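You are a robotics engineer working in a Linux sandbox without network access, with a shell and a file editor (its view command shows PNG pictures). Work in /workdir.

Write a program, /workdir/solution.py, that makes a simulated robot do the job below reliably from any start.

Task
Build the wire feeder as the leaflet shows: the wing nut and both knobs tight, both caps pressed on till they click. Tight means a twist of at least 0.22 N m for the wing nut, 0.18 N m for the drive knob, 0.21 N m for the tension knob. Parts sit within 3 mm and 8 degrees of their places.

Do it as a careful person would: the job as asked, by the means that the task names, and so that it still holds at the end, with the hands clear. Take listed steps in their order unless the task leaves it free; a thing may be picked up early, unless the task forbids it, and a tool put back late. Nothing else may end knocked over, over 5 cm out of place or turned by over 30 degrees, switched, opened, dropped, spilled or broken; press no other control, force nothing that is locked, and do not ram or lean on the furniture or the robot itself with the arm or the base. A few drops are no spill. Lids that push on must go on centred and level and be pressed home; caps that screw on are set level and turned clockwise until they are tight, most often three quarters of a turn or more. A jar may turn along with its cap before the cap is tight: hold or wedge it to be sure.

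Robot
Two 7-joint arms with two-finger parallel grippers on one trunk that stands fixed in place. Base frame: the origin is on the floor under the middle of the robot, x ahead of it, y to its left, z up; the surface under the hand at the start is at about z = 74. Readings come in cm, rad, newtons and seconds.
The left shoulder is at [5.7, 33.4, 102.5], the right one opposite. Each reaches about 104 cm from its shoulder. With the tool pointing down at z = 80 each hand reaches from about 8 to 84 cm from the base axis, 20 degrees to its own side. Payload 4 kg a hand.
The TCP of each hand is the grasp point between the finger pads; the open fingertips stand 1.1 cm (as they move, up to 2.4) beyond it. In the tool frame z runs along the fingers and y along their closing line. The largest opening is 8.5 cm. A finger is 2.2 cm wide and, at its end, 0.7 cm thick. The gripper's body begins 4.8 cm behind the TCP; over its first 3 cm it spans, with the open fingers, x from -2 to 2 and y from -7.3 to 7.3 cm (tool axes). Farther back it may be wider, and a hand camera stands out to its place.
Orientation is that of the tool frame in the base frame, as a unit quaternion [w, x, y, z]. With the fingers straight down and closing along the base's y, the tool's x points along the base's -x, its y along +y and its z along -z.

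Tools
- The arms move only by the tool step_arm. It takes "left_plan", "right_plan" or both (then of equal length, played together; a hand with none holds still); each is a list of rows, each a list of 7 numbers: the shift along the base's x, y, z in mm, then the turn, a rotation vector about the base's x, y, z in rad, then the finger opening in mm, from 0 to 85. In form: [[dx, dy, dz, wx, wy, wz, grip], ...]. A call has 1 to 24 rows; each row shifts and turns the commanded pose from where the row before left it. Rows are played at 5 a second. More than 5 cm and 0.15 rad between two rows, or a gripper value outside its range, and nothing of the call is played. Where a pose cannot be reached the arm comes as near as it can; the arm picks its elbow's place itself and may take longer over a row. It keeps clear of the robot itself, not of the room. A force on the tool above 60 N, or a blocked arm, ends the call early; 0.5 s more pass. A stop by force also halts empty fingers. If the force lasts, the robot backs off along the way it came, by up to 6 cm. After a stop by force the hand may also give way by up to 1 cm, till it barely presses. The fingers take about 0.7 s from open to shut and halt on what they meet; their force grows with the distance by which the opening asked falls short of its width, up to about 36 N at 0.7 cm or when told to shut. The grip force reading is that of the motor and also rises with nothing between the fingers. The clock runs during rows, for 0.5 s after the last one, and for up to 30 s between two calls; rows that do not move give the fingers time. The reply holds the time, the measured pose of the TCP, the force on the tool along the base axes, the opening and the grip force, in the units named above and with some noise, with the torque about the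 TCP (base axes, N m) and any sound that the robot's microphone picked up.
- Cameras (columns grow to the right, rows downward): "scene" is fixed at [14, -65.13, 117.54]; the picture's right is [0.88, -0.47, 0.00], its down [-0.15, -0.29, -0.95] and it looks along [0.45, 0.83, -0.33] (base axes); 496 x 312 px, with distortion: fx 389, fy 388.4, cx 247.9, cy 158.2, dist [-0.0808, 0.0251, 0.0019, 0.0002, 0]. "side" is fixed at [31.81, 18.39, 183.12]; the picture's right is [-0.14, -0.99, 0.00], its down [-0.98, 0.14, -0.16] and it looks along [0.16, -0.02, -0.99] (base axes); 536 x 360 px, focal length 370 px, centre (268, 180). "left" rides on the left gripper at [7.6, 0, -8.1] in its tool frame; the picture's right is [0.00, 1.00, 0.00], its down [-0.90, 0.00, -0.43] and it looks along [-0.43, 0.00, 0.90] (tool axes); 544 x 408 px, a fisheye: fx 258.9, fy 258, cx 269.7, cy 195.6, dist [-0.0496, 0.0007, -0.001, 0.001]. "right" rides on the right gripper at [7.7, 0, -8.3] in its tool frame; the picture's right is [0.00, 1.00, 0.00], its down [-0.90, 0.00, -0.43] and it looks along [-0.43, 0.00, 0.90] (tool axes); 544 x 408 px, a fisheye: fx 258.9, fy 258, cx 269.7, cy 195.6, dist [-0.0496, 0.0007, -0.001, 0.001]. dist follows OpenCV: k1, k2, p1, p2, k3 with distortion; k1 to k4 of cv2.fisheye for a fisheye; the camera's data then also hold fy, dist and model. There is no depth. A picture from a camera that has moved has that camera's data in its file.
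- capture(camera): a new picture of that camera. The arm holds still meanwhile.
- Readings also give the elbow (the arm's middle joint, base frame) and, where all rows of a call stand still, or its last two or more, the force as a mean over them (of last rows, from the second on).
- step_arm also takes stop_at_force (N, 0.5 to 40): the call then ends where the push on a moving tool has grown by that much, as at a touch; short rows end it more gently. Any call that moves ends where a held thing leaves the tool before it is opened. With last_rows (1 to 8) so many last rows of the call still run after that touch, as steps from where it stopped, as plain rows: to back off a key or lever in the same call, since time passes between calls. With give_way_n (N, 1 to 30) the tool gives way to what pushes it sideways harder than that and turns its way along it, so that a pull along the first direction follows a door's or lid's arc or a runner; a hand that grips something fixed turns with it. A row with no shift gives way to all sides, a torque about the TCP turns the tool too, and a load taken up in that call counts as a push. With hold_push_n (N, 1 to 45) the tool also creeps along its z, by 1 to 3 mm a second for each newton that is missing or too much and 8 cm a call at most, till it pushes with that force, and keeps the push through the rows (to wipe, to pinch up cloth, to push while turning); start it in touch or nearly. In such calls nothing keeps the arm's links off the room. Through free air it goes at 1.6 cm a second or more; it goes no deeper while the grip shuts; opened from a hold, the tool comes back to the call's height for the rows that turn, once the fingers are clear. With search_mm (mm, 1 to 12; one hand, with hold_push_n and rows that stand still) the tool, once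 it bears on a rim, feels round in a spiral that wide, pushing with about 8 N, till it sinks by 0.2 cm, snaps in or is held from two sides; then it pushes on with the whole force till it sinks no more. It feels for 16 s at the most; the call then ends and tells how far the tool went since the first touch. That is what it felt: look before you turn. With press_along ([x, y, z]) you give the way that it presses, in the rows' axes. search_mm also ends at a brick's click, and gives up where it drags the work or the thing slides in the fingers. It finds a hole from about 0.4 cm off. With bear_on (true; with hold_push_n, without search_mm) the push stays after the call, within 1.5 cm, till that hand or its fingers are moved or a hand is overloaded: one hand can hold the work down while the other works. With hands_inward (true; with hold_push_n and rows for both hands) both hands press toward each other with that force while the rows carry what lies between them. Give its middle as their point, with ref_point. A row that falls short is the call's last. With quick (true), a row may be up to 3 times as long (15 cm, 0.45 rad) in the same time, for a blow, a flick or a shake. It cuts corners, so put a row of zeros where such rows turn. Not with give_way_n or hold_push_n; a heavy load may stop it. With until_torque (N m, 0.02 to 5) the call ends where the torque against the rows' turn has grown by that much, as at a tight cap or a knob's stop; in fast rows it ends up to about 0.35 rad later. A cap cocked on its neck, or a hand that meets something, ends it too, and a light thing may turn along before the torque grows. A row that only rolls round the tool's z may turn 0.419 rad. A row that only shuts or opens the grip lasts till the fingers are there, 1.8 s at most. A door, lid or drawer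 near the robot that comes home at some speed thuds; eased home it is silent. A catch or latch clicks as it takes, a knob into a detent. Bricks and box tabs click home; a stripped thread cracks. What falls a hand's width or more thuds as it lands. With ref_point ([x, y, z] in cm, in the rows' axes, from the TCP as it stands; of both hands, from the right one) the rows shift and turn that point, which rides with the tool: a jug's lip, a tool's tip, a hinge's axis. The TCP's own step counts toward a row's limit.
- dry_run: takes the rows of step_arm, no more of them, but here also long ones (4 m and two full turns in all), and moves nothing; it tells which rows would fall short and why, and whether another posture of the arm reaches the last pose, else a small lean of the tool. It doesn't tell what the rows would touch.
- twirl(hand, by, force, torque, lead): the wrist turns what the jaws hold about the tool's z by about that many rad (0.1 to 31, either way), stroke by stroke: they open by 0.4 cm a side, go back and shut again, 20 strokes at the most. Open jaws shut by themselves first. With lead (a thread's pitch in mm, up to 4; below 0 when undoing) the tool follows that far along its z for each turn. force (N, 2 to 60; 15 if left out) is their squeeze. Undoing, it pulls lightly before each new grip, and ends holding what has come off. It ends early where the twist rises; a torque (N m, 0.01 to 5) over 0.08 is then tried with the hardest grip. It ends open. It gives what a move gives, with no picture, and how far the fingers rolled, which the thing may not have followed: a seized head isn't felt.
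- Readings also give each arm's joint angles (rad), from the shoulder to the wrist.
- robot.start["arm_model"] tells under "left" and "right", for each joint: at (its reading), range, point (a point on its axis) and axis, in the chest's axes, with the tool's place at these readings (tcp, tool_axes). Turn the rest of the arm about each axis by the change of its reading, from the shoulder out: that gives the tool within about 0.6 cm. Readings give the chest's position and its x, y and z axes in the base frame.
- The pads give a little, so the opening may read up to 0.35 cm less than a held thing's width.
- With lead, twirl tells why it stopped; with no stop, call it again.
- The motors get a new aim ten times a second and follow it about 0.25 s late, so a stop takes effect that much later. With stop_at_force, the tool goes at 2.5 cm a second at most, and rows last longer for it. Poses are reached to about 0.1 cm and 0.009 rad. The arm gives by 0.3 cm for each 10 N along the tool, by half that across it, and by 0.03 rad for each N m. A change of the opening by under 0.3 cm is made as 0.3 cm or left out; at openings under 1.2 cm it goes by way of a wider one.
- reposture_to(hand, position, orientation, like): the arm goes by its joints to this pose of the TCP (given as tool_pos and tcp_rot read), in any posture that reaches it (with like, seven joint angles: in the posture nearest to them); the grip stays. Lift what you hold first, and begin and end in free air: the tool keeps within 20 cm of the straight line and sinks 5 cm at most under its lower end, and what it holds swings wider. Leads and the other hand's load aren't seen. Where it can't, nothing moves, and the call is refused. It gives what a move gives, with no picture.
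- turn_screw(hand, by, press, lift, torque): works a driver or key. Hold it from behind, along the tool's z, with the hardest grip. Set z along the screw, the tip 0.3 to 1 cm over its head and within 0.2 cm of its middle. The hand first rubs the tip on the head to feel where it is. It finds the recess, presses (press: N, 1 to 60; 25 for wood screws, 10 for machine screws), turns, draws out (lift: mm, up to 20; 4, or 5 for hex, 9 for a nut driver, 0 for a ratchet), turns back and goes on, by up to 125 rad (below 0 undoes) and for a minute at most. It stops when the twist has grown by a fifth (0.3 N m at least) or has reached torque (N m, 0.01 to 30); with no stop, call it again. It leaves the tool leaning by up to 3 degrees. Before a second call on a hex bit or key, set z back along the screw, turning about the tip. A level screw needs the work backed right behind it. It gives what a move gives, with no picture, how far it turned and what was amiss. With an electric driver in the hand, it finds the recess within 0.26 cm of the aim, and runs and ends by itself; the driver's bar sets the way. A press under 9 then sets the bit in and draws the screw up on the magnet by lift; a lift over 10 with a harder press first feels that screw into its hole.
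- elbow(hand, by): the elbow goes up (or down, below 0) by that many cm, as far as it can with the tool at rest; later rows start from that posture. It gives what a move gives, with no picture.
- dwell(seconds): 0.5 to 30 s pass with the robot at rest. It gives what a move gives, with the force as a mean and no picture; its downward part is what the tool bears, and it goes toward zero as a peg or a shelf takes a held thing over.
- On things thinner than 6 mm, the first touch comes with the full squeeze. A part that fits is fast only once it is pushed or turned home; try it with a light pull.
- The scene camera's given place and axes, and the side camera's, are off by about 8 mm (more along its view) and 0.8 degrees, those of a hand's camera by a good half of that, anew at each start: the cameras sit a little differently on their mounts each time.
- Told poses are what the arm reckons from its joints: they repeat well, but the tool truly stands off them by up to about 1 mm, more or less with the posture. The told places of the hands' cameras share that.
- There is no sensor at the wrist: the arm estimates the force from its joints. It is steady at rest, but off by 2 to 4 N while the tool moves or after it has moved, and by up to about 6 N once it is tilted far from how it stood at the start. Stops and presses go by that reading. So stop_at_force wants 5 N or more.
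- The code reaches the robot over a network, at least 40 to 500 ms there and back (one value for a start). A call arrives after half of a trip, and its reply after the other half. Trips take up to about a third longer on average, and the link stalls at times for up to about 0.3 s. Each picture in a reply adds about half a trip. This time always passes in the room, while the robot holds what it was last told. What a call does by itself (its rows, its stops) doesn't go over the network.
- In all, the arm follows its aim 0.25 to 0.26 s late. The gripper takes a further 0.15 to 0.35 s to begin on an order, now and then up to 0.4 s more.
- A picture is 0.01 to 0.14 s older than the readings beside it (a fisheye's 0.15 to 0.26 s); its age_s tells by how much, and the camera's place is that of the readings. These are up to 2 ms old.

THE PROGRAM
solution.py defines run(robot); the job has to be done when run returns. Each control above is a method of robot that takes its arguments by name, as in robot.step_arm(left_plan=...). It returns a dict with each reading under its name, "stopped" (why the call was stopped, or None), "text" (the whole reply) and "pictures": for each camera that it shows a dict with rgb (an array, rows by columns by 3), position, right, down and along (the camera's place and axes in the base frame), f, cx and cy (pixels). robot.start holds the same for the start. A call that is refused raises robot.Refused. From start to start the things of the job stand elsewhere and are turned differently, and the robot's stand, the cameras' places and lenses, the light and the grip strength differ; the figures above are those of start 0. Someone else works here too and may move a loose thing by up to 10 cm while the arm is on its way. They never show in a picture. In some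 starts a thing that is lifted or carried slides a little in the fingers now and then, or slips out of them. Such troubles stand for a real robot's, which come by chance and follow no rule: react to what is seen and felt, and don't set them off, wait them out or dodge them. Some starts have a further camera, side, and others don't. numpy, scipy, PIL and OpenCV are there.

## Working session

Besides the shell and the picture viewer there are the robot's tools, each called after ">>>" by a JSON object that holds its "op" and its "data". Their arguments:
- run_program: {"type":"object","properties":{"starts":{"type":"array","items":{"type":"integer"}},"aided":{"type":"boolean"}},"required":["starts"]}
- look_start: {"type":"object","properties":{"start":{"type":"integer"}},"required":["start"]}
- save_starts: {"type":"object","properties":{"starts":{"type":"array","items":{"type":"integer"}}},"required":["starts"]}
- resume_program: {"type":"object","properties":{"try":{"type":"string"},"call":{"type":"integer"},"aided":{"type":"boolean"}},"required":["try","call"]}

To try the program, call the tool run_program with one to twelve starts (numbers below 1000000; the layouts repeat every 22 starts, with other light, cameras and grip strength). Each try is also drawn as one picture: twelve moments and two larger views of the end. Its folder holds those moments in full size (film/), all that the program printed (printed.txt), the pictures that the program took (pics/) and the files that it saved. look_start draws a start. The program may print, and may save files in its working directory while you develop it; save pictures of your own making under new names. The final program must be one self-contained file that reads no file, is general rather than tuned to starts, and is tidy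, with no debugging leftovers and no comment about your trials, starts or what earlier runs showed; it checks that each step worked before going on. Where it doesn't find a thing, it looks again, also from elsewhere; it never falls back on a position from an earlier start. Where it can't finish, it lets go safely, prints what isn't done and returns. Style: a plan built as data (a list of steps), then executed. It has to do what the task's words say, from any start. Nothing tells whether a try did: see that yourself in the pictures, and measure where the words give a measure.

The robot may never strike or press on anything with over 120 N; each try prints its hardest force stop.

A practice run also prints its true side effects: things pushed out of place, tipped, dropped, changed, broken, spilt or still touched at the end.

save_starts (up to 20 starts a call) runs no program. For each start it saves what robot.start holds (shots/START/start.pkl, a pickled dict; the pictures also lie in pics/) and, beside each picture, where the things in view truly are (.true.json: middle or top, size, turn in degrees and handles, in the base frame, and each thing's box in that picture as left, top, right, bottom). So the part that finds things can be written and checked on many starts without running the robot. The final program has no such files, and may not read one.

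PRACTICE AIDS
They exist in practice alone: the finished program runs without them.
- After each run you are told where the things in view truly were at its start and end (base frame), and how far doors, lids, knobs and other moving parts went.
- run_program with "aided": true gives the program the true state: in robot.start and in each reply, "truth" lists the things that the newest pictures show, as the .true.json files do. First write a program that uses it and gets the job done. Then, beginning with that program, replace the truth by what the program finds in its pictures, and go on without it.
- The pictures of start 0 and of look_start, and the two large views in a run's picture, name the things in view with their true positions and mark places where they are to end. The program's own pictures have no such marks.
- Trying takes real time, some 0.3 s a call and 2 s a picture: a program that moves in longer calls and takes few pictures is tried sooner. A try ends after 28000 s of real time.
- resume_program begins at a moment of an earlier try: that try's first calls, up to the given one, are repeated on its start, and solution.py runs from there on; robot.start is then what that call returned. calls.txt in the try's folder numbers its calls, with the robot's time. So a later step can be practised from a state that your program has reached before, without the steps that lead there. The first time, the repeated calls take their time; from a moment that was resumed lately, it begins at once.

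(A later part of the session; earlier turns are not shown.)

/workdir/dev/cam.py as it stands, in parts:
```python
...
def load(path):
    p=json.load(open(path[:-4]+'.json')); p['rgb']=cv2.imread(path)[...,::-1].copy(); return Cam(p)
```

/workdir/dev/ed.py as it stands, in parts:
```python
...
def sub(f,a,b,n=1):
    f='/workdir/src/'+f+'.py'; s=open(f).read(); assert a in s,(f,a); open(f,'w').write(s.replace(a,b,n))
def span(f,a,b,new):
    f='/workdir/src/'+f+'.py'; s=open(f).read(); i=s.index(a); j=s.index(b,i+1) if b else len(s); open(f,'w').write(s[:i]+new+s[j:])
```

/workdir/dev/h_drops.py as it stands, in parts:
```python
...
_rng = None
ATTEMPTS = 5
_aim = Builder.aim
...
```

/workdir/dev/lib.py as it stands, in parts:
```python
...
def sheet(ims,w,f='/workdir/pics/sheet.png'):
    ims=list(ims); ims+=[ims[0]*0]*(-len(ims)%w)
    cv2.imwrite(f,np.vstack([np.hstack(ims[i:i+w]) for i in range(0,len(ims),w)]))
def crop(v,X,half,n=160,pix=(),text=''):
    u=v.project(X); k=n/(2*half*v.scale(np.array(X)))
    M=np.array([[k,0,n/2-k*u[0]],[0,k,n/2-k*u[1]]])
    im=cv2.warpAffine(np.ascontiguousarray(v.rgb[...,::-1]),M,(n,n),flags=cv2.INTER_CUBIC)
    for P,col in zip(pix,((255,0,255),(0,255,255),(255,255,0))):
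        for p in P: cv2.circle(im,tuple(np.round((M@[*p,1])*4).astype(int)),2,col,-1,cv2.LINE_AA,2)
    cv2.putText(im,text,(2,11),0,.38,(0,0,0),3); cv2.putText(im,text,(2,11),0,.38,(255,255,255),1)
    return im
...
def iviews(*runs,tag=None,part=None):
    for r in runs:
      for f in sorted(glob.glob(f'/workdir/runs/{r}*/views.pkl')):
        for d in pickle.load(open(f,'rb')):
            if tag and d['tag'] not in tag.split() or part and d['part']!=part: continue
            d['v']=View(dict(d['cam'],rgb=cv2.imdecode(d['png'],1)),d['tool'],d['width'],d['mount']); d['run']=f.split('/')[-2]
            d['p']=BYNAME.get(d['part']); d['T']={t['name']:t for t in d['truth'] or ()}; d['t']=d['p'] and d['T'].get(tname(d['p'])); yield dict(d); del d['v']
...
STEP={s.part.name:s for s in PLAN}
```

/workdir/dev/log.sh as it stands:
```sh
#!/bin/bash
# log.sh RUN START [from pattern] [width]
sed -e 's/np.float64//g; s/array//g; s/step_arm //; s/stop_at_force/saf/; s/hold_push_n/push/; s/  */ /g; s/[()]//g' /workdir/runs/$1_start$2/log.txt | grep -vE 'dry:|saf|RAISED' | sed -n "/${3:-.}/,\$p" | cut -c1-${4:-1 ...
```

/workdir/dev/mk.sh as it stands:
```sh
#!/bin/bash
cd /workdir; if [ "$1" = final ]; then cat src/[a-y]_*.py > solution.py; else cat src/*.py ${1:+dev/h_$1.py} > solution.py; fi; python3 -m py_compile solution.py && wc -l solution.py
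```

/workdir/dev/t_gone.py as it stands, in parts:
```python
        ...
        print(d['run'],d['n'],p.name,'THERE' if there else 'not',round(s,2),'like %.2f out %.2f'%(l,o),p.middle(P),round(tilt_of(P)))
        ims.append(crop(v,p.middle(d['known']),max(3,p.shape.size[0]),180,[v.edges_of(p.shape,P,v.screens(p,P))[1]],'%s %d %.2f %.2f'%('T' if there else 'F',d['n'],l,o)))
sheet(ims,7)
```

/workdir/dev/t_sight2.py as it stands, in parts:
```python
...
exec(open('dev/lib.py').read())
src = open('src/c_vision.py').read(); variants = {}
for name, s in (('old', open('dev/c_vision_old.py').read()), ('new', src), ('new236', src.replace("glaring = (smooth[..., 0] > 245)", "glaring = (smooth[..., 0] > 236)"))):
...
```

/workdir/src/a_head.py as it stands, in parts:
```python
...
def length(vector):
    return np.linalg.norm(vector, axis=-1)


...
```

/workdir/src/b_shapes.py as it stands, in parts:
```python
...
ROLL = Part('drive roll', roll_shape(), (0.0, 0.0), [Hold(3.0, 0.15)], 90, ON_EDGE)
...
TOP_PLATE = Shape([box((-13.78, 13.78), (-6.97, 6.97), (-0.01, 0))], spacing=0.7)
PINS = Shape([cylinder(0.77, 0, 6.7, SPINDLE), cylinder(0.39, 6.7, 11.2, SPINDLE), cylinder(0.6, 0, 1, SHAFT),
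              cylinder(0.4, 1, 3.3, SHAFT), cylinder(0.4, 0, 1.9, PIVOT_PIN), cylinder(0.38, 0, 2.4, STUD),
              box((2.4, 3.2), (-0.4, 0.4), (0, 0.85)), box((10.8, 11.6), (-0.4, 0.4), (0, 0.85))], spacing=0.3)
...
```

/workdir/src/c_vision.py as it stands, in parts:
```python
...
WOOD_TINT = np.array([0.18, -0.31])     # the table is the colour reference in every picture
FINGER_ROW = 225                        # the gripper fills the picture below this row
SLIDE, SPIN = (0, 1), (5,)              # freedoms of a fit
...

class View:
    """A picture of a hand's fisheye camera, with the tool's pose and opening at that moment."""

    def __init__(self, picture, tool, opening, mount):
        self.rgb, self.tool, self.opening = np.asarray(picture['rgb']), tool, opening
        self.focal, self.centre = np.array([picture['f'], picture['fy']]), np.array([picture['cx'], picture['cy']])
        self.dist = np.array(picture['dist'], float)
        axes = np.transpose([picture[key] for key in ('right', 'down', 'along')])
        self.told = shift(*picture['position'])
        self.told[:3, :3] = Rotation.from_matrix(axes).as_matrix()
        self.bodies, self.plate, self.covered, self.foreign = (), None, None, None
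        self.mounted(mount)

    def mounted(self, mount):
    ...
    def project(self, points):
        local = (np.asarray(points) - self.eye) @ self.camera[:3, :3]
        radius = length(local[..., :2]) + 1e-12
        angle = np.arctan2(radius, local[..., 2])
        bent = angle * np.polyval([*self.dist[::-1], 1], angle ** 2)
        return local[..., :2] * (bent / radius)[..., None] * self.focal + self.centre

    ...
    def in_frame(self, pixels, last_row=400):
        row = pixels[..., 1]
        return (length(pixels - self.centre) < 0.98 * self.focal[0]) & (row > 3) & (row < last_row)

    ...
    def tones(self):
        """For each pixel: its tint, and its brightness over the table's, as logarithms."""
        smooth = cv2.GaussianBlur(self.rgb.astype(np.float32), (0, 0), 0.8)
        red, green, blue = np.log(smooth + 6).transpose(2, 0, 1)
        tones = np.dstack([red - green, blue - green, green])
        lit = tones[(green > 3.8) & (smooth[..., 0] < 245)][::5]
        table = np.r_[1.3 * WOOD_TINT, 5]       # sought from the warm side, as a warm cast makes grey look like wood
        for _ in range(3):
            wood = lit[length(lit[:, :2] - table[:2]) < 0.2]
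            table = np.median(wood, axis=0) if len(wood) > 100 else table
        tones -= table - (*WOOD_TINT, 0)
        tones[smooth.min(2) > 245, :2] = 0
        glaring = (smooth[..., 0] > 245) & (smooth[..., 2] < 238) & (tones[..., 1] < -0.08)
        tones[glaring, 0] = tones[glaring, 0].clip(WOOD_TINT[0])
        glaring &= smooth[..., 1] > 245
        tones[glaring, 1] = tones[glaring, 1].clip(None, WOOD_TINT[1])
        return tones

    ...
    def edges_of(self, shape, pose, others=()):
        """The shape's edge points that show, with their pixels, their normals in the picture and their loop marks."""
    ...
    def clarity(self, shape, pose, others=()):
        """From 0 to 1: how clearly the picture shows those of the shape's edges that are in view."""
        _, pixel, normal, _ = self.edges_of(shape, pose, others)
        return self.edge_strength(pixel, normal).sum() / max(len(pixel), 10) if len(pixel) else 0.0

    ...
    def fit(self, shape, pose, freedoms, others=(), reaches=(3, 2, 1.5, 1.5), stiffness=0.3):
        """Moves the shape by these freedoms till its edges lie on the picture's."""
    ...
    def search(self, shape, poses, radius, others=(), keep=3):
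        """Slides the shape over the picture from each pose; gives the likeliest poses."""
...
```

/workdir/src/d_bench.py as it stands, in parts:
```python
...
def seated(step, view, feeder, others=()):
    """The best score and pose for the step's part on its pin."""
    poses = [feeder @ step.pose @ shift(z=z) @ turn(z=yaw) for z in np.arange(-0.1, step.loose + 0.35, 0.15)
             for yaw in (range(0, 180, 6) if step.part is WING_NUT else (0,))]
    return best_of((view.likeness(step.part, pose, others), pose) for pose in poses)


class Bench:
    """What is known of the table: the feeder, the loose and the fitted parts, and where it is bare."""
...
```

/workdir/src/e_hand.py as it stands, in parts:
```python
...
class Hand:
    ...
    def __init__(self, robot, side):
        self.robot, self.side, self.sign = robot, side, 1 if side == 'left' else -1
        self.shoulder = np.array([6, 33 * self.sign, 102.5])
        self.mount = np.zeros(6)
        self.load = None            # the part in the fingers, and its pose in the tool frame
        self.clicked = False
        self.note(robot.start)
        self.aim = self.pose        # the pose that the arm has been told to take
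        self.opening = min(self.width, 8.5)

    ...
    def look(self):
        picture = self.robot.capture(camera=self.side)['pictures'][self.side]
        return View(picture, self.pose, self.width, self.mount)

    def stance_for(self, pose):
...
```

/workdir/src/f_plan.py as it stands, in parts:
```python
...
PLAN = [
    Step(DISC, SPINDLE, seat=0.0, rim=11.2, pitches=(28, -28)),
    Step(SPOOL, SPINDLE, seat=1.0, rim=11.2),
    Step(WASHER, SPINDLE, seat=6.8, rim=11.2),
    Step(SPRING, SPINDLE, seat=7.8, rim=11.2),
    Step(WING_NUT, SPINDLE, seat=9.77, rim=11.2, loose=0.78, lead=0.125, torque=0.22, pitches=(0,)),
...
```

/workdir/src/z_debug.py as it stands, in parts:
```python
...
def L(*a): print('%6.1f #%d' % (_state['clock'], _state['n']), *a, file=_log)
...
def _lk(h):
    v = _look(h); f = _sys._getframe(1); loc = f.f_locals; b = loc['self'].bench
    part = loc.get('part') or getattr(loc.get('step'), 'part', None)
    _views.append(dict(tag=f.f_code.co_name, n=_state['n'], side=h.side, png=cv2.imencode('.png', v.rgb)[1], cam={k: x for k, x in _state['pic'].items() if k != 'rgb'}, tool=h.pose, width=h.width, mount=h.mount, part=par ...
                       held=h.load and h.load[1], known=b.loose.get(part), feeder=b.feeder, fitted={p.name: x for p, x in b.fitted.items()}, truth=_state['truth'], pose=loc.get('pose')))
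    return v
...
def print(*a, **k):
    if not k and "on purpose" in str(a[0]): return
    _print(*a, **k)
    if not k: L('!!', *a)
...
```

```bash
cd /workdir; cat dev/ed.py; cat > /tmp/e.py <<'EOF'
exec(open('dev/ed.py').read())
sub('c_vision', '''class View:
    """A picture of a hand's fisheye camera, with the tool's pose and opening at that moment."""

    def __init__(self, picture, tool, opening, mount):
        self.rgb, self.tool, self.opening = np.asarray(picture['rgb']), tool, opening
''', '''def colours(rgb):
    """The smoothed picture, and each pixel's tint and brightness as logarithms."""
    smooth = cv2.GaussianBlur(np.asarray(rgb, np.float32), (0, 0), 0.8)
    red, green, blue = np.log(smooth + 6).transpose(2, 0, 1)
    return smooth, np.dstack([red - green, blue - green, green])


def table_tone(smooth, tones, guess, spreads):
    """The table's tint and brightness, sought round the guessed tint within one spread after the other."""
    lit, table = tones[(tones[..., 2] > 3.8) & (smooth[..., 0] < 245)][::5], np.r_[guess, 5]
    for spread in spreads:
        wood = lit[length(lit[:, :2] - table[:2]) < spread]
        table = np.median(wood, axis=0) if len(wood) > 100 else table
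    return table


def wood_tint(rgb):
    """The table's tint in this picture. It is sought from the warm side, as a warm cast makes grey look like wood."""
    return table_tone(*colours(rgb[:FINGER_ROW]), 1.3 * WOOD_TINT, (0.2, 0.2, 0.15))[:2]


class View:
    """A picture of a hand's fisheye camera, with the tool's pose and opening at that moment and the tint that the
    table usually has in this camera."""

    def __init__(self, picture, tool, opening, mount, wood):
        self.rgb, self.tool, self.opening, self.wood = np.asarray(picture['rgb']), tool, opening, wood
''')
span('c_vision', "        smooth = cv2.GaussianBlur(self.rgb.astype(np.float32), (0, 0), 0.8)", "        tones[smooth.min(2) > 245", '''        smooth, tones = colours(self.rgb)
        tones -= table_tone(smooth, tones, self.wood, (0.12,)) - (*WOOD_TINT, 0)
''')
sub('e_hand', "        self.mount = np.zeros(6)\n", "        self.mount = np.zeros(6)\n        self.woods = []             # the table's tint in each picture of this camera\n")
sub('e_hand', "        return View(picture, self.pose, self.width, self.mount)\n", "        self.woods.append(wood_tint(picture['rgb']))\n        return View(picture, self.pose, self.width, self.mount, np.median(self.woods, axis=0))\n")
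sub('z_debug', "mount=h.mount, part=", "mount=h.mount, wood=v.wood, part=")
EOF
python3 /tmp/e.py; grep -n -A14 "def tones" src/c_vision.py; grep -n "View(" dev/*.py | cut -c1-150; cat dev/t_reg.py; cat dev/t_sight2.py
```

```text
import re
def sub(f,a,b,n=1):
    f='/workdir/src/'+f+'.py'; s=open(f).read(); assert a in s,(f,a); open(f,'w').write(s.replace(a,b,n))
def span(f,a,b,new):
    f='/workdir/src/'+f+'.py'; s=open(f).read(); i=s.index(a); j=s.index(b,i+1) if b else len(s); open(f,'w').write(s[:i]+new+s[j:])
85:    def tones(self):
86-        """For each pixel: its tint, and its brightness over the table's, as logarithms."""
87-        smooth, tones = colours(self.rgb)
88-        tones -= table_tone(smooth, tones, self.wood, (0.12,)) - (*WOOD_TINT, 0)
89-        tones[smooth.min(2) > 245, :2] = 0
90-        glaring = (smooth[..., 0] > 245) & (smooth[..., 2] < 238) & (tones[..., 1] < -0.08)
91-        tones[glaring, 0] = tones[glaring, 0].clip(WOOD_TINT[0])
92-        glaring &= smooth[..., 1] > 245
93-        tones[glaring, 1] = tones[glaring, 1].clip(None, WOOD_TINT[1])
94-        return tones
95-
96-    @cached_property
97-    def things(self):
98-        """1 where the picture shows something other than bare table."""
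99-        differs = length((self.tones[..., :2] - WOOD_TINT) / (0.09, 0.14)) > 1
dev/final_v1.py:992:        return View(picture, self.pose, self.width, self.mount)
dev/lib.py:7:def mkview(d,mount=np.zeros(6)): return View(d['pic'],toolpose(d['read'],d['side']),d['read'][d['side']+'_width'],mount)
dev/lib.py:34:            d['v']=View(dict(d['cam'],rgb=cv2.imdecode(d['png'],1)),d['tool'],d['width'],d['mount']); d['run']=f.split('/')[-2]
dev/t_pin.py:13:        V=[View(dict(d['cam'],rgb=cv2.imdecode(d['png'],1)),d['tool'],d['width'],d['mount']) for d in g[:12]]
dev/t_wb.py:6:def view(d): return View(dict(d['cam'], rgb=cv2.imdecode(d['png'], 1)), d['tool'], d['width'], d['mount'])
dev/t_wb5.py:9:        v = View(dict(d['cam'], rgb=cv2.imdecode(d['png'], 1)), d['tool'], d['width'], d['mount'])
exec(open('dev/lib.py').read())
New = View
g = dict(globals()); exec(open('dev/c_vision_old.py').read(), g); Old = g['View']
rows = []
for d in iviews(*sys.argv[1:], tag='locate take aim on_pin'):
    p, t = d['p'], d['t']
    if not t or (t['tilt'] > 5 and p is not WING_NUT) or 5 < t['tilt'] < 85: continue
    out = []
    for C in (Old, New):
        v = C(dict(d['cam'], rgb=d['v'].rgb), d['tool'], d['width'], d['mount'])
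        if C is Old: pose = v.fit(p.shape, truepose(p, t), SLIDE, reaches=(6, 3, 2))
        s = v.likeness(p, pose)
        if d['tag'] == 'locate':
            bodies = [(PINS, d['feeder'])] + [(BYNAME[k].shape, d['feeder'] @ x) for k, x in d['fitted'].items()]
            s *= v.among(d['feeder'], bodies).stands_out(p, pose)
        out.append(s)
    rows.append((d['run'], d['n'], d['side'], d['tag'], p.name, *np.round(out, 2)))
S = np.array([r[-2:] for r in rows]); print(len(S), S.mean(0), np.percentile(S, (0, 1, 5), axis=0).T)
o = np.argsort(S[:, 1] - S[:, 0])
for i in [*o[:8], *o[-14:]]: print(*rows[i])
print('lowest')
for i in np.argsort(S[:, 1])[:14]: print(*rows[i])
# first survey of recorded runs: old colour reference against new, and glare thresholds
exec(open('dev/lib.py').read())
src = open('src/c_vision.py').read(); variants = {}
for name, s in (('old', open('dev/c_vision_old.py').read()), ('new', src), ('new236', src.replace("glaring = (smooth[..., 0] > 245)", "glaring = (smooth[..., 0] > 236)"))):
    g = dict(globals()); exec(s, g); variants[name] = g['View']
for f in sorted(sum((glob.glob(f'runs/{r}*/views.pkl') for r in sys.argv[1:]), [])):
    V = pickle.load(open(f, 'rb')); first = next(i for i, d in enumerate(V) if d['tag'] != 'tour')
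    mounts = {d['side']: d['mount'] for d in V}; feeder = V[first]['feeder']; T = {}
    for d in V[:first]: T |= {t['name']: t for t in d['truth'] or ()}
    line = f.split('/')[1]
    for name, C in variants.items():
        vs = [C(dict(d['cam'], rgb=cv2.imdecode(d['png'], 1)), d['tool'], d['width'], mounts[d['side']]) for d in V[:first]]
        worst, clean = [], []
        for v in vs: v.among(feeder, [(PINS, feeder)])
        blobs = [b[1] for v in vs for b in v.blobs()]
        for p in PARTS:
            t = T[tname(p)]; clean.append(sum(length(b[:2] - t['centre'][:2]) < 1 + 0.15 * p.shape.size[0] for b in blobs))
        line += f' | {name}: blobs {len(blobs)} on parts {sum(clean)} least {min(clean)}'
    print(line, flush=True)
```

```bash
cd /workdir; python3 - <<'EOF'
s=open('dev/lib.py').read()
s=s.replace("""        for d in pickle.load(open(f,'rb')):
            if tag""","""        woods={'left':[],'right':[]}
        for d in pickle.load(open(f,'rb')):
            if 'wood' not in d:
                if len(woods[d['side']])<12: woods[d['side']].append(wood_tint(cv2.imdecode(d['png'],1)))
                d['wood']=np.median(woods[d['side']],0)
            if tag""").replace("d['width'],d['mount']); d['run']","d['width'],d['mount'],d['wood']); d['run']")
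open('dev/lib.py','w').write(s)
s=open('dev/t_reg.py').read()
s=s.replace("v = C(dict(d['cam'], rgb=d['v'].rgb), d['tool'], d['width'], d['mount'])","v = C(dict(d['cam'], rgb=d['v'].rgb), d['tool'], d['width'], d['mount'], *[d['wood']] * (C is New))")
open('dev/t_reg.py','w').write(s)
EOF
time python3 dev/t_reg.py 062 057
```

```text
884 [0.65 0.69] [[0.   0.   0.17]
 [0.   0.34 0.48]]
062_start500 193 left locate wing nut 0.55 0.44
062_start754 121 left locate spool 0.72 0.66
062_start754 77 left locate spool 0.64 0.59
062_start702 141 left locate spool washer 0.76 0.72
062_start702 205 left locate wing nut 0.43 0.39
062_start702 98 left locate spool washer 0.71 0.67
062_start755 638 right locate pressure roller 0.77 0.74
062_start755 108 left locate spool 0.75 0.73
062_start607 714 right aim pivot cap 0.05 0.72
062_start762 419 right locate drive roll 0.0 0.68
062_start755 445 right aim drive roll 0.0 0.69
062_start762 424 right take drive roll 0.01 0.7
062_start762 123 right locate brake spring 0.0 0.7
062_start762 445 right aim drive knob 0.04 0.75
057_start607 862 right locate drive roll 0.0 0.71
062_start762 406 right take shaft spacer 0.02 0.75
062_start762 626 right aim pivot cap 0.0 0.75
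062_start762 649 right locate roller cap 0.02 0.79
062_start762 401 right locate shaft spacer 0.01 0.78
062_start755 666 right aim pivot cap 0.0 0.79
062_start762 677 right locate tension knob 0.0 0.8
062_start754 681 left locate pressure arm 0.0 0.81
lowest
057_start607 1546 right locate drive roll 0.0 0.0
057_start607 1199 right locate drive roll 0.0 0.0
057_start607 1315 right locate drive roll 0.0 0.0
057_start607 1429 right locate drive roll 0.0 0.0
062_start449 188 right on_pin wing nut 0.26 0.26
062_start752 363 left on_pin wing nut 0.29 0.29
062_start500 380 left on_pin wing nut 0.28 0.3
062_start607 387 left on_pin wing nut 0.3 0.3
062_start702 414 left on_pin wing nut 0.31 0.31
062_start444 160 left locate wing nut 0.35 0.35
062_start484 496 right on_pin drive roll 0.35 0.35
062_start752 450 right on_pin drive roll 0.37 0.37
062_start702 214 left locate wing nut 0.36 0.37
062_start444 366 left on_pin wing nut 0.38 0.38
real	1m28.744s
user	1m20.574s
sys	0m7.531s
```

```bash
cd /workdir; cat > /tmp/v.py <<'EOF'
exec(open('dev/lib.py').read())
out=[]
for d in iviews('057', tag='locate', part='drive roll'):
    v=d['v']; print(d['n'], d['t']['centre'], d['known'][:3,3], v.project(np.array(d['t']['centre'])))
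    if d['n'] in (862,1199,1315,1546): out.append(np.vstack([v.rgb[...,::-1], np.dstack([v.things*255]*3)]))
sheet(out,4,'/tmp/o.png')
EOF
python3 /tmp/v.py
```

```text
588 [58.2, -26.0, 74.6] [ 58.29 -25.96  74.  ] [269.3  188.73]
592 [58.2, -26.0, 74.6] [ 58.34 -26.    74.  ] [268.64 170.06]
647 [43.7, -11.9, 74.6] [ 43.66 -11.94  74.  ] [266.67 187.54]
727 [53.7, -19.6, 74.6] [ 53.9  -19.48  74.  ] [272.89 186.17]
862 [43.7, -9.4, 74.6] [43.71 -9.45 74.  ] [267.83 186.79]
971 [43.7, -9.4, 74.6] [43.7  -9.49 74.  ] [267.77 188.  ]
1085 [43.7, -9.4, 74.6] [56.86 12.62 80.28] [385.98   2.84]
1199 [43.7, -9.4, 74.6] [ 49.47 -55.03  75.28] [ -3.32 222.05]
1315 [43.7, -9.4, 74.6] [ 65.1  -44.02  75.48] [573.58  57.55]
1429 [43.7, -9.4, 74.6] [ 57.72 -12.13  78.8 ] [204.3  268.18]
1546 [43.7, -9.4, 74.6] [ 49.56 -49.65  75.48] [  2.36 227.9 ]
```

View /tmp/o.png

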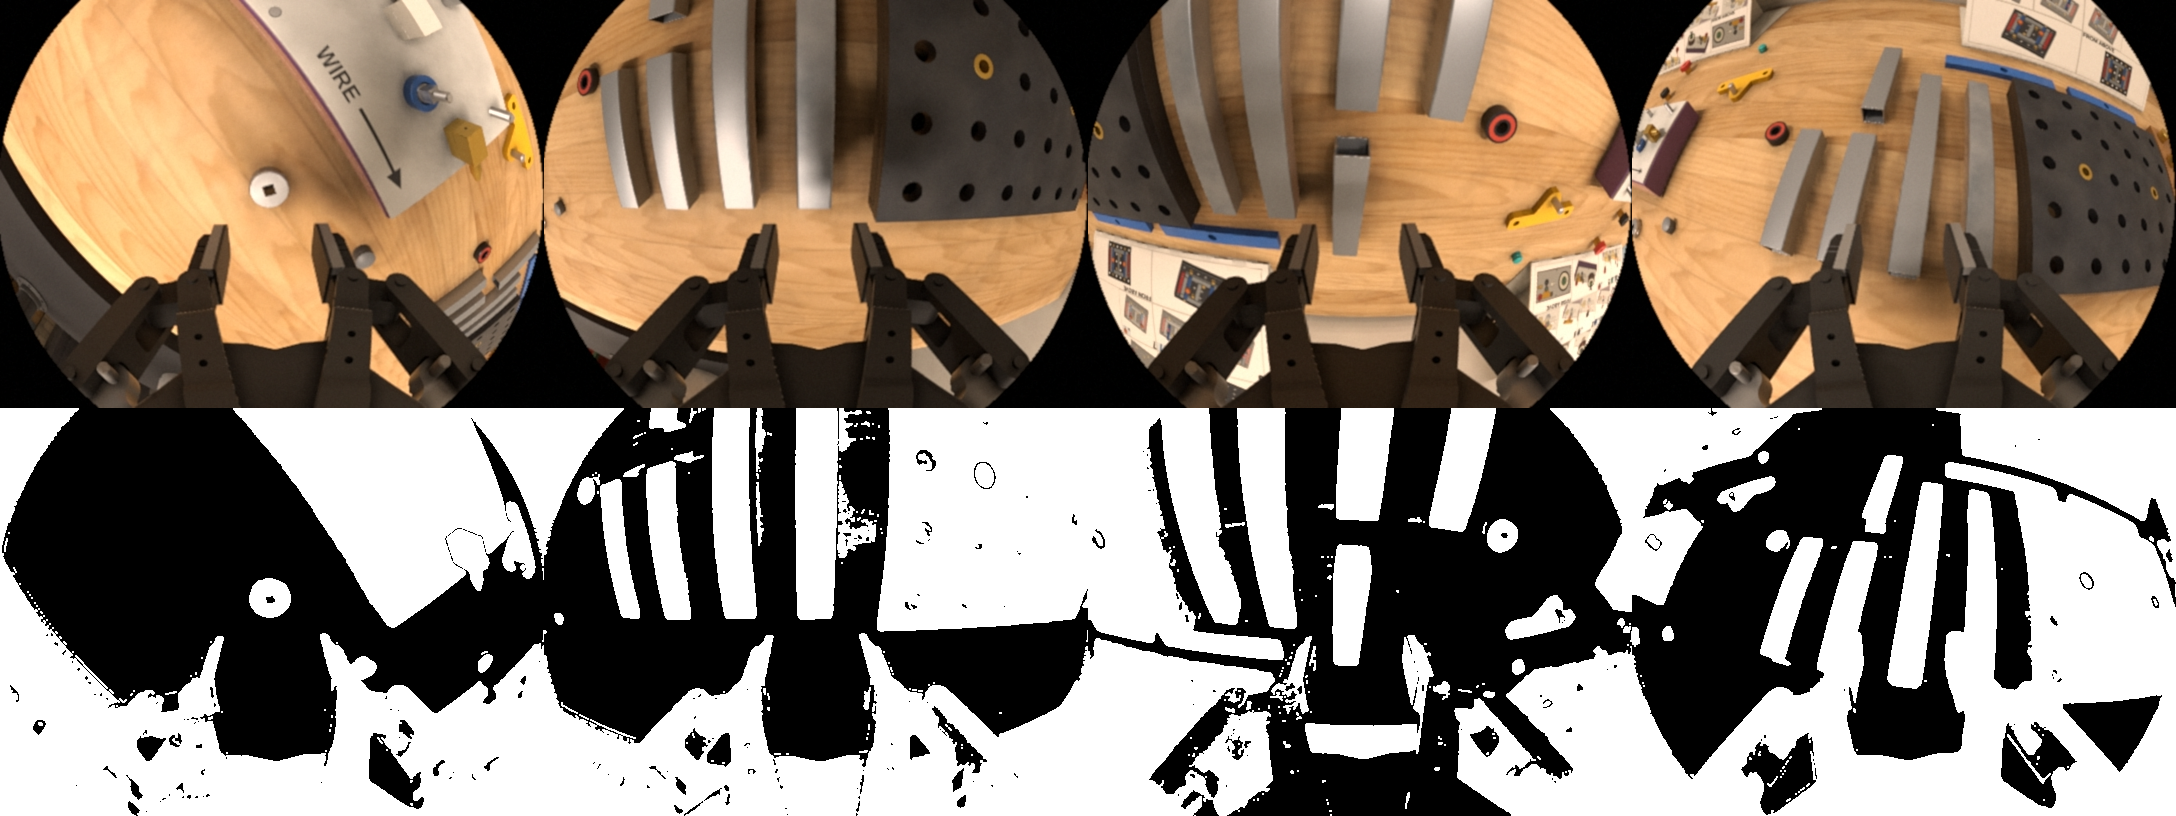

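```bash
cd /workdir; cat > dev/t_onpin.py <<'EOF'
import glob,re,collections
S=collections.defaultdict(list)
for f in sorted(glob.glob('runs/0[3-6]*/log.txt')):
    part=None
    for l in open(f):
        m=re.search(r'#\d+ ([A-Z ]+) plan',l)
        if m: part=m.group(1)
        m=re.search(r'#(\d+)\s+on_pin ([\d.]+)',l)
        if m: S[part].append((float(m.group(2)),f.split('/')[1],m.group(1)))
        if 'does not show' in l: print(f,l.strip()[:100])
for p,s in S.items(): s.sort(); print(p,len(s),[x[0] for x in s[:12]],s[0][1:], s[len(s)//2][0])
EOF
python3 dev/t_onpin.py
```

```text
runs/038_start226/log.txt 1684.6 #855 on_pin RAISED Trouble('the tension knob does not show on its pin')
runs/038_start226/log.txt 1684.6 #855 tighten RAISED Trouble('the tension knob does not show on its pin')
runs/038_start226/log.txt 1684.6 #855 !! the tension knob does not show on its pin
BRAKE DISC 81 [0.42, 0.45, 0.46, 0.46, 0.47, 0.48, 0.48, 0.48, 0.48, 0.48, 0.49, 0.49] ('048_start238', '75') 0.52
SPOOL 79 [0.66, 0.67, 0.69, 0.69, 0.69, 0.7, 0.7, 0.7, 0.71, 0.71, 0.71, 0.71] ('038_start231', '91') 0.73
SPOOL WASHER 79 [0.46, 0.53, 0.58, 0.58, 0.59, 0.59, 0.59, 0.6, 0.6, 0.6, 0.6, 0.6] ('035_start113', '114') 0.62
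BRAKE SPRING 79 [0.44, 0.46, 0.49, 0.51, 0.51, 0.51, 0.52, 0.53, 0.54, 0.54, 0.54, 0.55] ('034_start18', '185') 0.62
WING NUT 151 [0.29, 0.3, 0.31, 0.31, 0.31, 0.32, 0.33, 0.36, 0.36, 0.36, 0.36, 0.36] ('054_start242', '328') 0.47
INLET GUIDE 80 [0.41, 0.41, 0.43, 0.45, 0.45, 0.46, 0.46, 0.46, 0.46, 0.46, 0.46, 0.47] ('033_start7', '423') 0.52
OUTLET GUIDE 82 [0.61, 0.62, 0.62, 0.63, 0.64, 0.64, 0.64, 0.64, 0.65, 0.65, 0.65, 0.65] ('054_start244', '385') 0.7
SHAFT SPACER 80 [0.46, 0.55, 0.56, 0.57, 0.58, 0.58, 0.58, 0.58, 0.58, 0.58, 0.59, 0.59] ('057_start607', '585') 0.61
DRIVE ROLL 81 [0.25, 0.28, 0.32, 0.33, 0.34, 0.35, 0.35, 0.37, 0.37, 0.4, 0.4, 0.4] ('054_start247', '467') 0.44
DRIVE KNOB 148 [0.61, 0.67, 0.69, 0.73, 0.74, 0.74, 0.75, 0.75, 0.75, 0.75, 0.75, 0.75] ('048_start237', '463') 0.79
PRESSURE ARM 80 [0.5, 0.6, 0.61, 0.61, 0.62, 0.62, 0.63, 0.63, 0.63, 0.64, 0.64, 0.64] ('033_start10', '854') 0.68
PRESSURE ROLLER 78 [0.64, 0.67, 0.68, 0.68, 0.69, 0.69, 0.69, 0.69, 0.69, 0.69, 0.69, 0.69] ('035_start112', '757') 0.71
PIVOT CAP 146 [0.47, 0.51, 0.54, 0.55, 0.55, 0.55, 0.56, 0.56, 0.56, 0.56, 0.57, 0.57] ('033_start10', '896') 0.66
ROLLER CAP 146 [0.74, 0.77, 0.85, 0.85, 0.86, 0.86, 0.86, 0.86, 0.86, 0.86, 0.86, 0.86] ('033_start7', '725') 0.88
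TENSION KNOB 144 [0.44, 0.59, 0.71, 0.74, 0.76, 0.76, 0.77, 0.77, 0.77, 0.77, 0.78, 0.78] ('054_start248', '723') 0.82
```

```bash
cd /workdir; cat > dev/t_absent.py <<'EOF'
exec(open('dev/lib.py').read())
import collections
prev = {PLAN[i - 1].part.name: PLAN[i] for i in range(1, len(PLAN)) if PLAN[i - 1].at == PLAN[i].at}
S = collections.defaultdict(list); out = []
for d in iviews('062', '054', tag='on_pin'):
    v = d['v']; feeder = v.fit(TOP_PLATE, d['feeder'], SLIDE + SPIN, [(PINS, d['feeder'])], reaches=(6, 3, 2, 1.5), stiffness=100)
    if d['part'] in prev: S['absent ' + prev[d['part']].part.name].append(seated(prev[d['part']], v, feeder)[0])
    if d['part'] == 'drive roll':
        s, pose = seated(STEP['drive roll'], v, feeder); out.append((s, crop(v, pose[:3, 3], 3.5, 240, [v.edges_of(ROLL.shape, pose)[1]], '%.2f %.2f' % (s, v.clarity(ROLL.shape, pose)))))
for k, s in S.items(): print(k, np.sort(s)[::-1][:10])
sheet([x[1] for x in sorted(out, key=lambda x: x[0])][:16], 8, '/tmp/o.png')
EOF
python3 dev/t_absent.py
```

```text
absent spool [0.25 0.23 0.22 0.22 0.21 0.21 0.21 0.21 0.21 0.21]
absent spool washer [0.01 0.01 0.01 0.01 0.01 0.01 0.01 0.01 0.   0.  ]
absent brake spring [0.03 0.03 0.02 0.02 0.02 0.02 0.02 0.01 0.01 0.01]
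absent wing nut [0.39 0.38 0.37 0.34 0.34 0.34 0.32 0.32 0.32 0.32]
absent drive roll [0.25 0.22 0.22 0.22 0.21 0.2  0.19 0.18 0.17 0.17]
absent drive knob [0.18 0.14 0.14 0.14 0.13 0.13 0.13 0.12 0.12 0.12]
```

View /tmp/o.png

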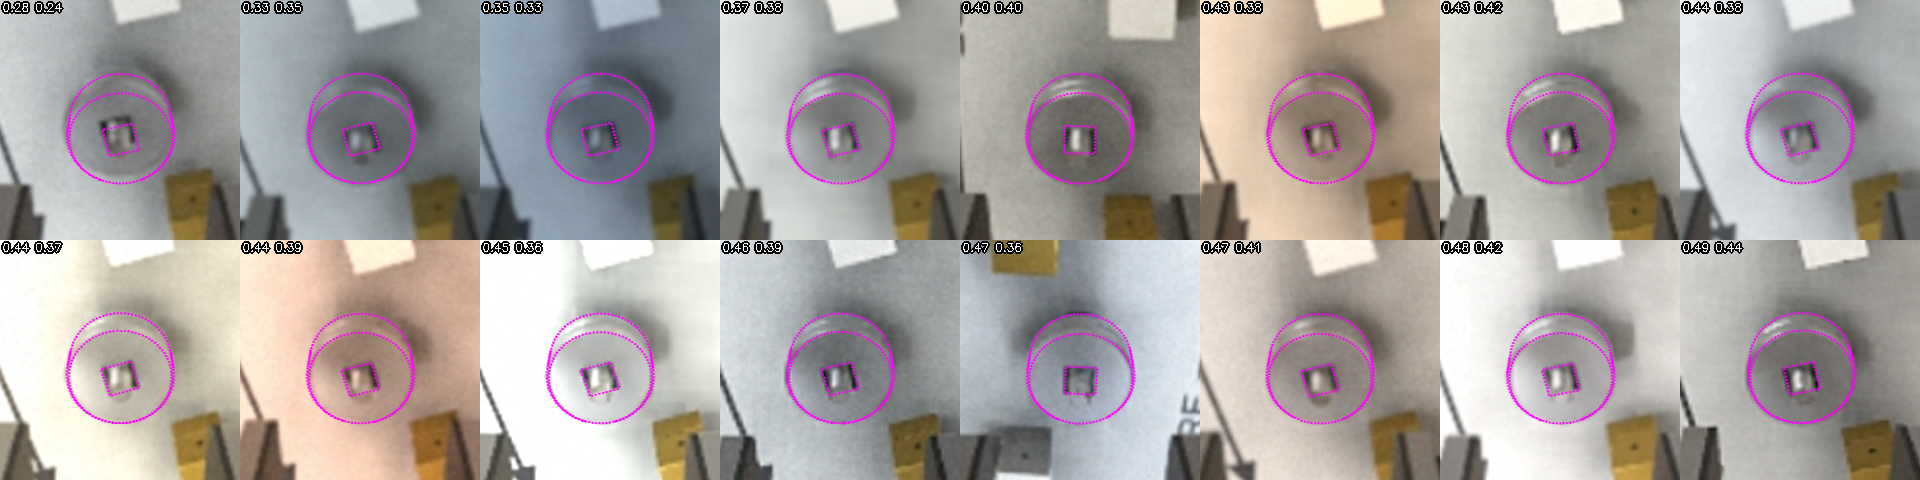

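```bash
cd /workdir; cat dev/t_pin.py; grep -l "DRIVE KNOB" runs/0[3-6]*/log.txt | while read f; do grep -HE "!! .*drive knob" $f | head -2 | cut -c1-140; done; cat dev/h_res.py; cat dev/mkres.py; cat dev/h_x.py
```

```text
exec(open('/workdir/dev/lib.py').read())
for r in sorted(glob.glob('/workdir/runs/03[0-4]_*/views.pkl')):
    run=r.split('/')[-2]
    if len(sys.argv)>1 and not any(run.startswith(a) for a in sys.argv[1:]): continue
    D=[d for d in views(run+'/..'+'/'+run) if d['run']==run] if 0 else None
    raw=pickle.load(open(r,'rb')); groups=[]; cur=[]
    for d in raw:
        if d['tag']=='tour': cur.append(d)
        elif cur: groups.append(cur); cur=[]
    for g in groups[1:]:
        st=next((s for s in PLAN if s.part.name not in g[0]['fitted']),None)
        if st is None: continue
        V=[View(dict(d['cam'],rgb=cv2.imdecode(d['png'],1)),d['tool'],d['width'],d['mount']) for d in g[:12]]
        F=g[-1]['feeder']; seat=F@st.pose
        V=[v for v in V if v.in_frame(v.project(seat[:3,3]),FINGER_ROW)]
        V=sorted(V,key=lambda v:length(v.eye-seat[:3,3]))[:5]
        sc=[seated(st,v,F)[0] for v in V]
        T={}
        for d in g:
            for t in d['truth'] or (): T[t['name']]=t
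        t=T.get(tname(st.part)); on=t and length(np.array(t['centre'])-st.part.middle(seat))<1.2
        print(st.part.name,run,'%.2f'%np.median(sc),'ON' if on else '')
runs/031_start7/log.txt:1012.8 #520 !! the drive knob is not where it was
runs/031_start7/log.txt:1175.0 #583 !! the drive knob is not where it was
runs/031_start8/log.txt:1374.0 #621 !! the drive knob is not where it was
runs/032_start10/log.txt:1253.6 #646 !! the drive knob is not where it was
runs/032_start10/log.txt:1412.5 #708 !! the drive knob is not where it was
runs/032_start13/log.txt:1650.0 #745 !! the drive knob is not where it was
runs/032_start13/log.txt:1770.0 #804 !! no way to take the drive knob was found
runs/038_start223/log.txt: 890.9 #473 !! the drive knob has shifted in the fingers

ATTEMPTS = 3
def _run(robot):
    b = Builder(robot); N = {p.name: p for p in PARTS}
    for h in b.hands: h.mount = np.array({'left': [-0.09437932237135349, 0.0321319120157068, -0.13661722760057607, -0.33673788316746733, 0.4569135703474817, 0.19253678763307547], 'right': [0.021245653120764634, -0.21857694007981807, 0.7260995011446025, -0.32175220468202836, -0.09321551721600674, 0.008642489079426741]}[h.side])
    b.bench.feeder = np.array([[-0.00028372664000917883, 0.9999999597495961, 0.0, 57.05738665303028], [-0.999999959749596, -0.0002837266400091803, 0.0, 14.086073432872102], [0.0, 0.0, 1.0, 78.71933887779831], [0.0, 0.0, 0.0, 1.0]])
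    b.bench.fitted = {N[k]: np.array(x) for k, x in {'brake disc': [[0.8655507568932983, -0.500821212850892, 0.0, -7.5], [0.500821212850892, 0.8655507568932983, 0.0, 0.0], [0.0, 0.0, 1.0, 0.0], [0.0, 0.0, 0.0, 1.0]], 'spool': [[0.7075216116653698, -0.7066917072008398, 0.0, -7.5], [0.7066917072008398, 0.7075216116653698, 0.0, 0.0], [0.0, 0.0, 1.0, 1.0], [0.0, 0.0, 0.0, 1.0]], 'spool washer': [[0.0002629267241583269, -0.9999999654347682, 0.0, -7.5], [0.9999999654347682, 0.0002629267241583269, 0.0, 0.0], [0.0, 0.0, 1.0, 6.8], [0.0, 0.0, 0.0, 1.0]], 'brake spring': [[0.2581378092186557, -0.9661081054684267, 0.0, -7.5], [0.9661081054684267, 0.2581378092186557, 0.0, 0.0], [0.0, 0.0, 0.9999999999999999, 7.8], [0.0, 0.0, 0.0, 1.0]], 'wing nut': [[0.18223199506141527, 0.9832555618840588, 0.0, -7.5], [-0.9832555618840588, 0.18223199506141527, 0.0, 0.0], [0.0, 0.0, 1.0, 9.77], [0.0, 0.0, 0.0, 1.0]], 'inlet guide': [[0.9999999528659307, 0.0003070311652751058, 0.0, 2.8], [-0.0003070311652751058, 0.9999999528659307, 0.0, 0.0], [0.0, 0.0, 1.0, 0.0], [0.0, 0.0, 0.0, 1.0]], 'outlet guide': [[0.9999999965345553, 8.325196275640672e-05, 0.0, 11.2], [-8.325196275640672e-05, 0.9999999965345553, 0.0, 0.0], [0.0, 0.0, 1.0, 0.0], [0.0, 0.0, 0.0, 1.0]], 'shaft spacer': [[0.2587993923753127, -0.9659310920071726, 0.0, 7.0], [0.9659310920071726, 0.2587993923753127, 0.0, -1.55], [0.0, 0.0, 1.0, 0.0], [0.0, 0.0, 0.0, 1.0]], 'drive roll': [[-0.9999997852505884, 0.0006553615620050295, 0.0, 7.0], [-0.0006553615620050295, -0.9999997852505884, 0.0, -1.55], [0.0, 0.0, 1.0, 1.0], [0.0, 0.0, 0.0, 1.0]], 'drive knob': [[0.11369375090235945, -0.993515843359205, 0.0, 7.0], [0.993515843359205, 0.11369375090235945, 0.0, -1.55], [0.0, 0.0, 1.0, 2.2], [0.0, 0.0, 0.0, 1.0]]}.items()}
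    b.bench.gap[:] = 20
    todo = [s for s in PLAN if s.part not in b.bench.fitted]
    b.bench.doubts[todo[0].part] = 1
    b.recover()
    for s in todo[:1]:
        if not b.carry_out(s): print('Not done', s.part.name); break
    b.withdraw()
# mkres.py RUN_startS N [last part]: harness that goes on from call N
import sys,pickle,numpy as np
V=[d for d in pickle.load(open(f'/workdir/runs/{sys.argv[1]}/views.pkl','rb')) if d['n']<=int(sys.argv[2])]
m={d['side']:d['mount'].tolist() for d in V}; d=V[-1]
open('/workdir/dev/h_res.py','w').write(f'''
ATTEMPTS = 3
def _run(robot):
    b = Builder(robot); N = {{p.name: p for p in PARTS}}
    for h in b.hands: h.mount = np.array({m}[h.side])
    b.bench.feeder = np.array({d['feeder'].tolist()})
    b.bench.fitted = {{N[k]: np.array(x) for k, x in { {k:x.tolist() for k,x in d['fitted'].items()} }.items()}}
    b.bench.gap[:] = 20
    todo = [s for s in PLAN if s.part not in b.bench.fitted]
    b.bench.doubts[todo[0].part] = 1
    b.recover()
    for s in todo[:{sys.argv[3] if len(sys.argv)>3 else 1}]:
        if not b.carry_out(s): print('Not done', s.part.name); break
    b.withdraw()
''')

def _run(robot):
    b = Builder(robot); h = b.hands[0]
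    def heard(r): return [l for l in r['text'].split('\n') if 'heard' in l]
    h.opening = 0; top = h.stance.copy(); print(top); top[:3] = 63.66, 6.93, 83.8
    h.move(raised(top, 5), step=1); h.grip(2.6); h.settle(raised(top, 2)); print(h.lower(top, 7)); h.grip(0); print(h.width, h.stance)
    for i in range(9):
        r = robot.step_arm(left_plan=[[0, 0, 0.8, 0, 0, 0, 0]] + [[0] * 7] * 2); print(r['left_tool_pos'], r['left_ft_force'], heard(r))
```

```bash
cd /workdir; dev/log.sh 054 247 'DRIVE ROLL' 200 | head -14; python3 dev/mkres.py 054_start247 467 2; python3 - <<'EOF'
s=open('dev/h_res.py').read()
s=s.replace("    b.bench.gap[:] = 20\n","    b.bench.gap[:] = 20; del b.bench.fitted[ROLL]; b.bench.met.add(ROLL); b.bench.once_bare[:] = True\n").replace('ATTEMPTS = 3','ATTEMPTS = 5').replace("todo[:2]","todo[:1]")
s+='''
_cp = Bench.check_pin
def _c(b, step, views, least):
    seat = b.feeder @ step.pose
    vs = sorted([v for v in views if v.in_frame(v.project(seat[:3, 3]), FINGER_ROW)], key=lambda v: length(v.eye - seat[:3, 3]))[:5]
    L('   found pin', least, [round(seated(step, v, b.feeder)[0], 2) for v in vs]); _cp(b, step, views, least)
Bench.check_pin = _c
'''
open('dev/h_res.py','w').write(s)
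EOF
dev/mk.sh res
```

```text
 943.5 #447 DRIVE ROLL plan 0.3s right final cost 0.4 [ 55.29 -20.72 76.53 -107.38 0. ] [ 55.46 2.01 82.24 -104.92 0. ] 
 948.9 #449 locate 0s True 0.67 [ 55.3 -20.74 74.6 ] 0 -6 TRUE [55.3, -20.8, 74.6] yaw 176.0 tilt 0
 957.4 #454 held 0.63 [0.06, 0.02, 0. ], [ 55.34, -20.69, 74.6 ], -4.0 TRUE [55.3, -20.8, 74.6] yaw 176.0 tilt 0
 957.4 #454 take True w 2.97
 965.4 #458 held 0.44 [ 0.08, -0.01, 0. ], [55.52, 2.15, 83.38], 1.7 TRUE [55.4, 1.9, 83.0] yaw 175.0 tilt 0
 967.4 #459 aim plate [-0.01 -0.03 0. 0.08] [ 55.42 1.93 82.29 -108.37 -0. ] at [-0.04 0. 2.67 0.07 0. ] part [55.42 1.98 82.98]
 973.0 #462 {'push': 8} [55.45, 1.98, 83.75] F [-1.9, -0.9, 7.1] Tz 0.11 w 2.97 
 978.5 #463 {'push': 8, 'search_mm': 4} [55.46, 2.15, 82.67] F [0.9, -1.2, 1.8] Tz 0.12 w 2.97 STOP the right tool went since the first touch: [0.03, 0.16, -1.1] stopped in row 2 right hand: it sank a
 980.3 #464 inserted [0.04 0.21 0.38 0.8 0. ]
 984.1 #467 on_pin 0.25 [55.46, 2.01, 80.36], -90 [-0.01 0.02 0. 0.02] TRUE [55.4, 2.0, 80.4] yaw 176.0 tilt 0
 993.2 #470 DRIVE KNOB plan 0.6s left final cost 0.3 [ 44.33 12.63 77.71 135. 0. ] [ 55.46 2. 85.27 135.13 0. ] 
 998.7 #472 locate 0s True 0.72 [44.41 12.62 75.4 ] 0 -0 TRUE [44.3, 12.6, 75.4] yaw -20.0 tilt 0
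1009.5 #479 held 0.66 [-0.03, -0.07, 0. ], [44.44, 12.69, 75.4 ], 0.0 TRUE [44.4, 12.7, 75.4] yaw -20.0 tilt 0
1009.5 #479 take True w 2.6
2031 solution.py
```

>>> {"op": "resume_program", "data": {"try": "054_start247", "call": 467, "aided": true}}

```text
start 247: the program ran to its end; ended at 2064 s after 371 calls; force stops 0; side effects: none; picture: runs/063_start247/film.png
truly, at the start (base frame, cm): brake disc middle [72.7, 24.5, 74.5], turned -165.0 degrees; small wire spool middle [42.9, 30.5, 76.9], turned 96.0 degrees; spool washer middle [58.7, 30.2, 74.5], turned -42.0 degrees; brake spring middle [75.2, 36.1, 75.0], turned -27.0 degrees; inlet guide middle [57.5, -12.5, 75.3], turned -38.0 degrees; outlet guide middle [50.0, -15.3, 75.3], turned -40.0 degrees; shaft spacer middle [73.1, -8.6, 74.5], turned 94.0 degrees; drive roll middle [55.3, -20.8, 74.6], turned 176.0 degrees; pressure arm middle [74.1, 9.9, 75.5], turned 65.0 degrees; pressure roller middle [41.8, -15.3, 74.6], turned 76.0 degrees; wing nut middle [67.7, 31.1, 74.8], turned 26.0 degrees; drive knob middle [44.3, 12.6, 75.4], turned -20.0 degrees; roller cap middle [68.4, -6.7, 74.7], turned 78.0 degrees; pivot cap middle [63.3, -13.1, 74.8], turned 31.0 degrees; tension knob middle [79.6, -20.8, 75.5], turned 33.0 degrees; feeder base middle [57.0, 9.0, 82.0], turned -90.0 degrees
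truly, at the end (base frame, cm): brake disc middle [57.0, 16.6, 79.3], turned 146.0 degrees; small wire spool middle [57.0, 16.6, 82.7], turned 74.0 degrees; spool washer middle [57.1, 16.5, 86.1], turned -79.0 degrees; brake spring middle [56.9, 16.6, 87.6], turned -24.0 degrees; inlet guide middle [57.0, 6.9, 80.1], turned -90.0 degrees; outlet guide middle [57.0, -3.1, 80.1], turned -90.0 degrees; shaft spacer middle [55.5, 2.0, 79.3], turned 146.0 degrees; drive roll middle [55.4, 2.0, 80.4], turned 176.0 degrees; pressure arm middle [74.1, 9.9, 75.5], turned 65.0 degrees; pressure roller middle [41.8, -15.3, 74.6], turned 76.0 degrees; wing nut middle [57.0, 16.5, 89.6], turned 80.0 degrees; drive knob middle [44.3, 12.6, 75.4], turned -20.0 degrees; roller cap middle [68.4, -6.7, 74.7], turned 78.0 degrees; pivot cap middle [63.3, -13.1, 74.8], turned 31.0 degrees; tension knob middle [79.6, -20.8, 75.5], turned 33.0 degrees; magnet middle [47.5, 52.0, 75.7], turned -90.0 degrees
the drive roll is not where it was
the drive roll is not where it was
the drive roll is not where it was
the drive roll is not where it was
the drive roll is not where it was
Not done drive roll
```

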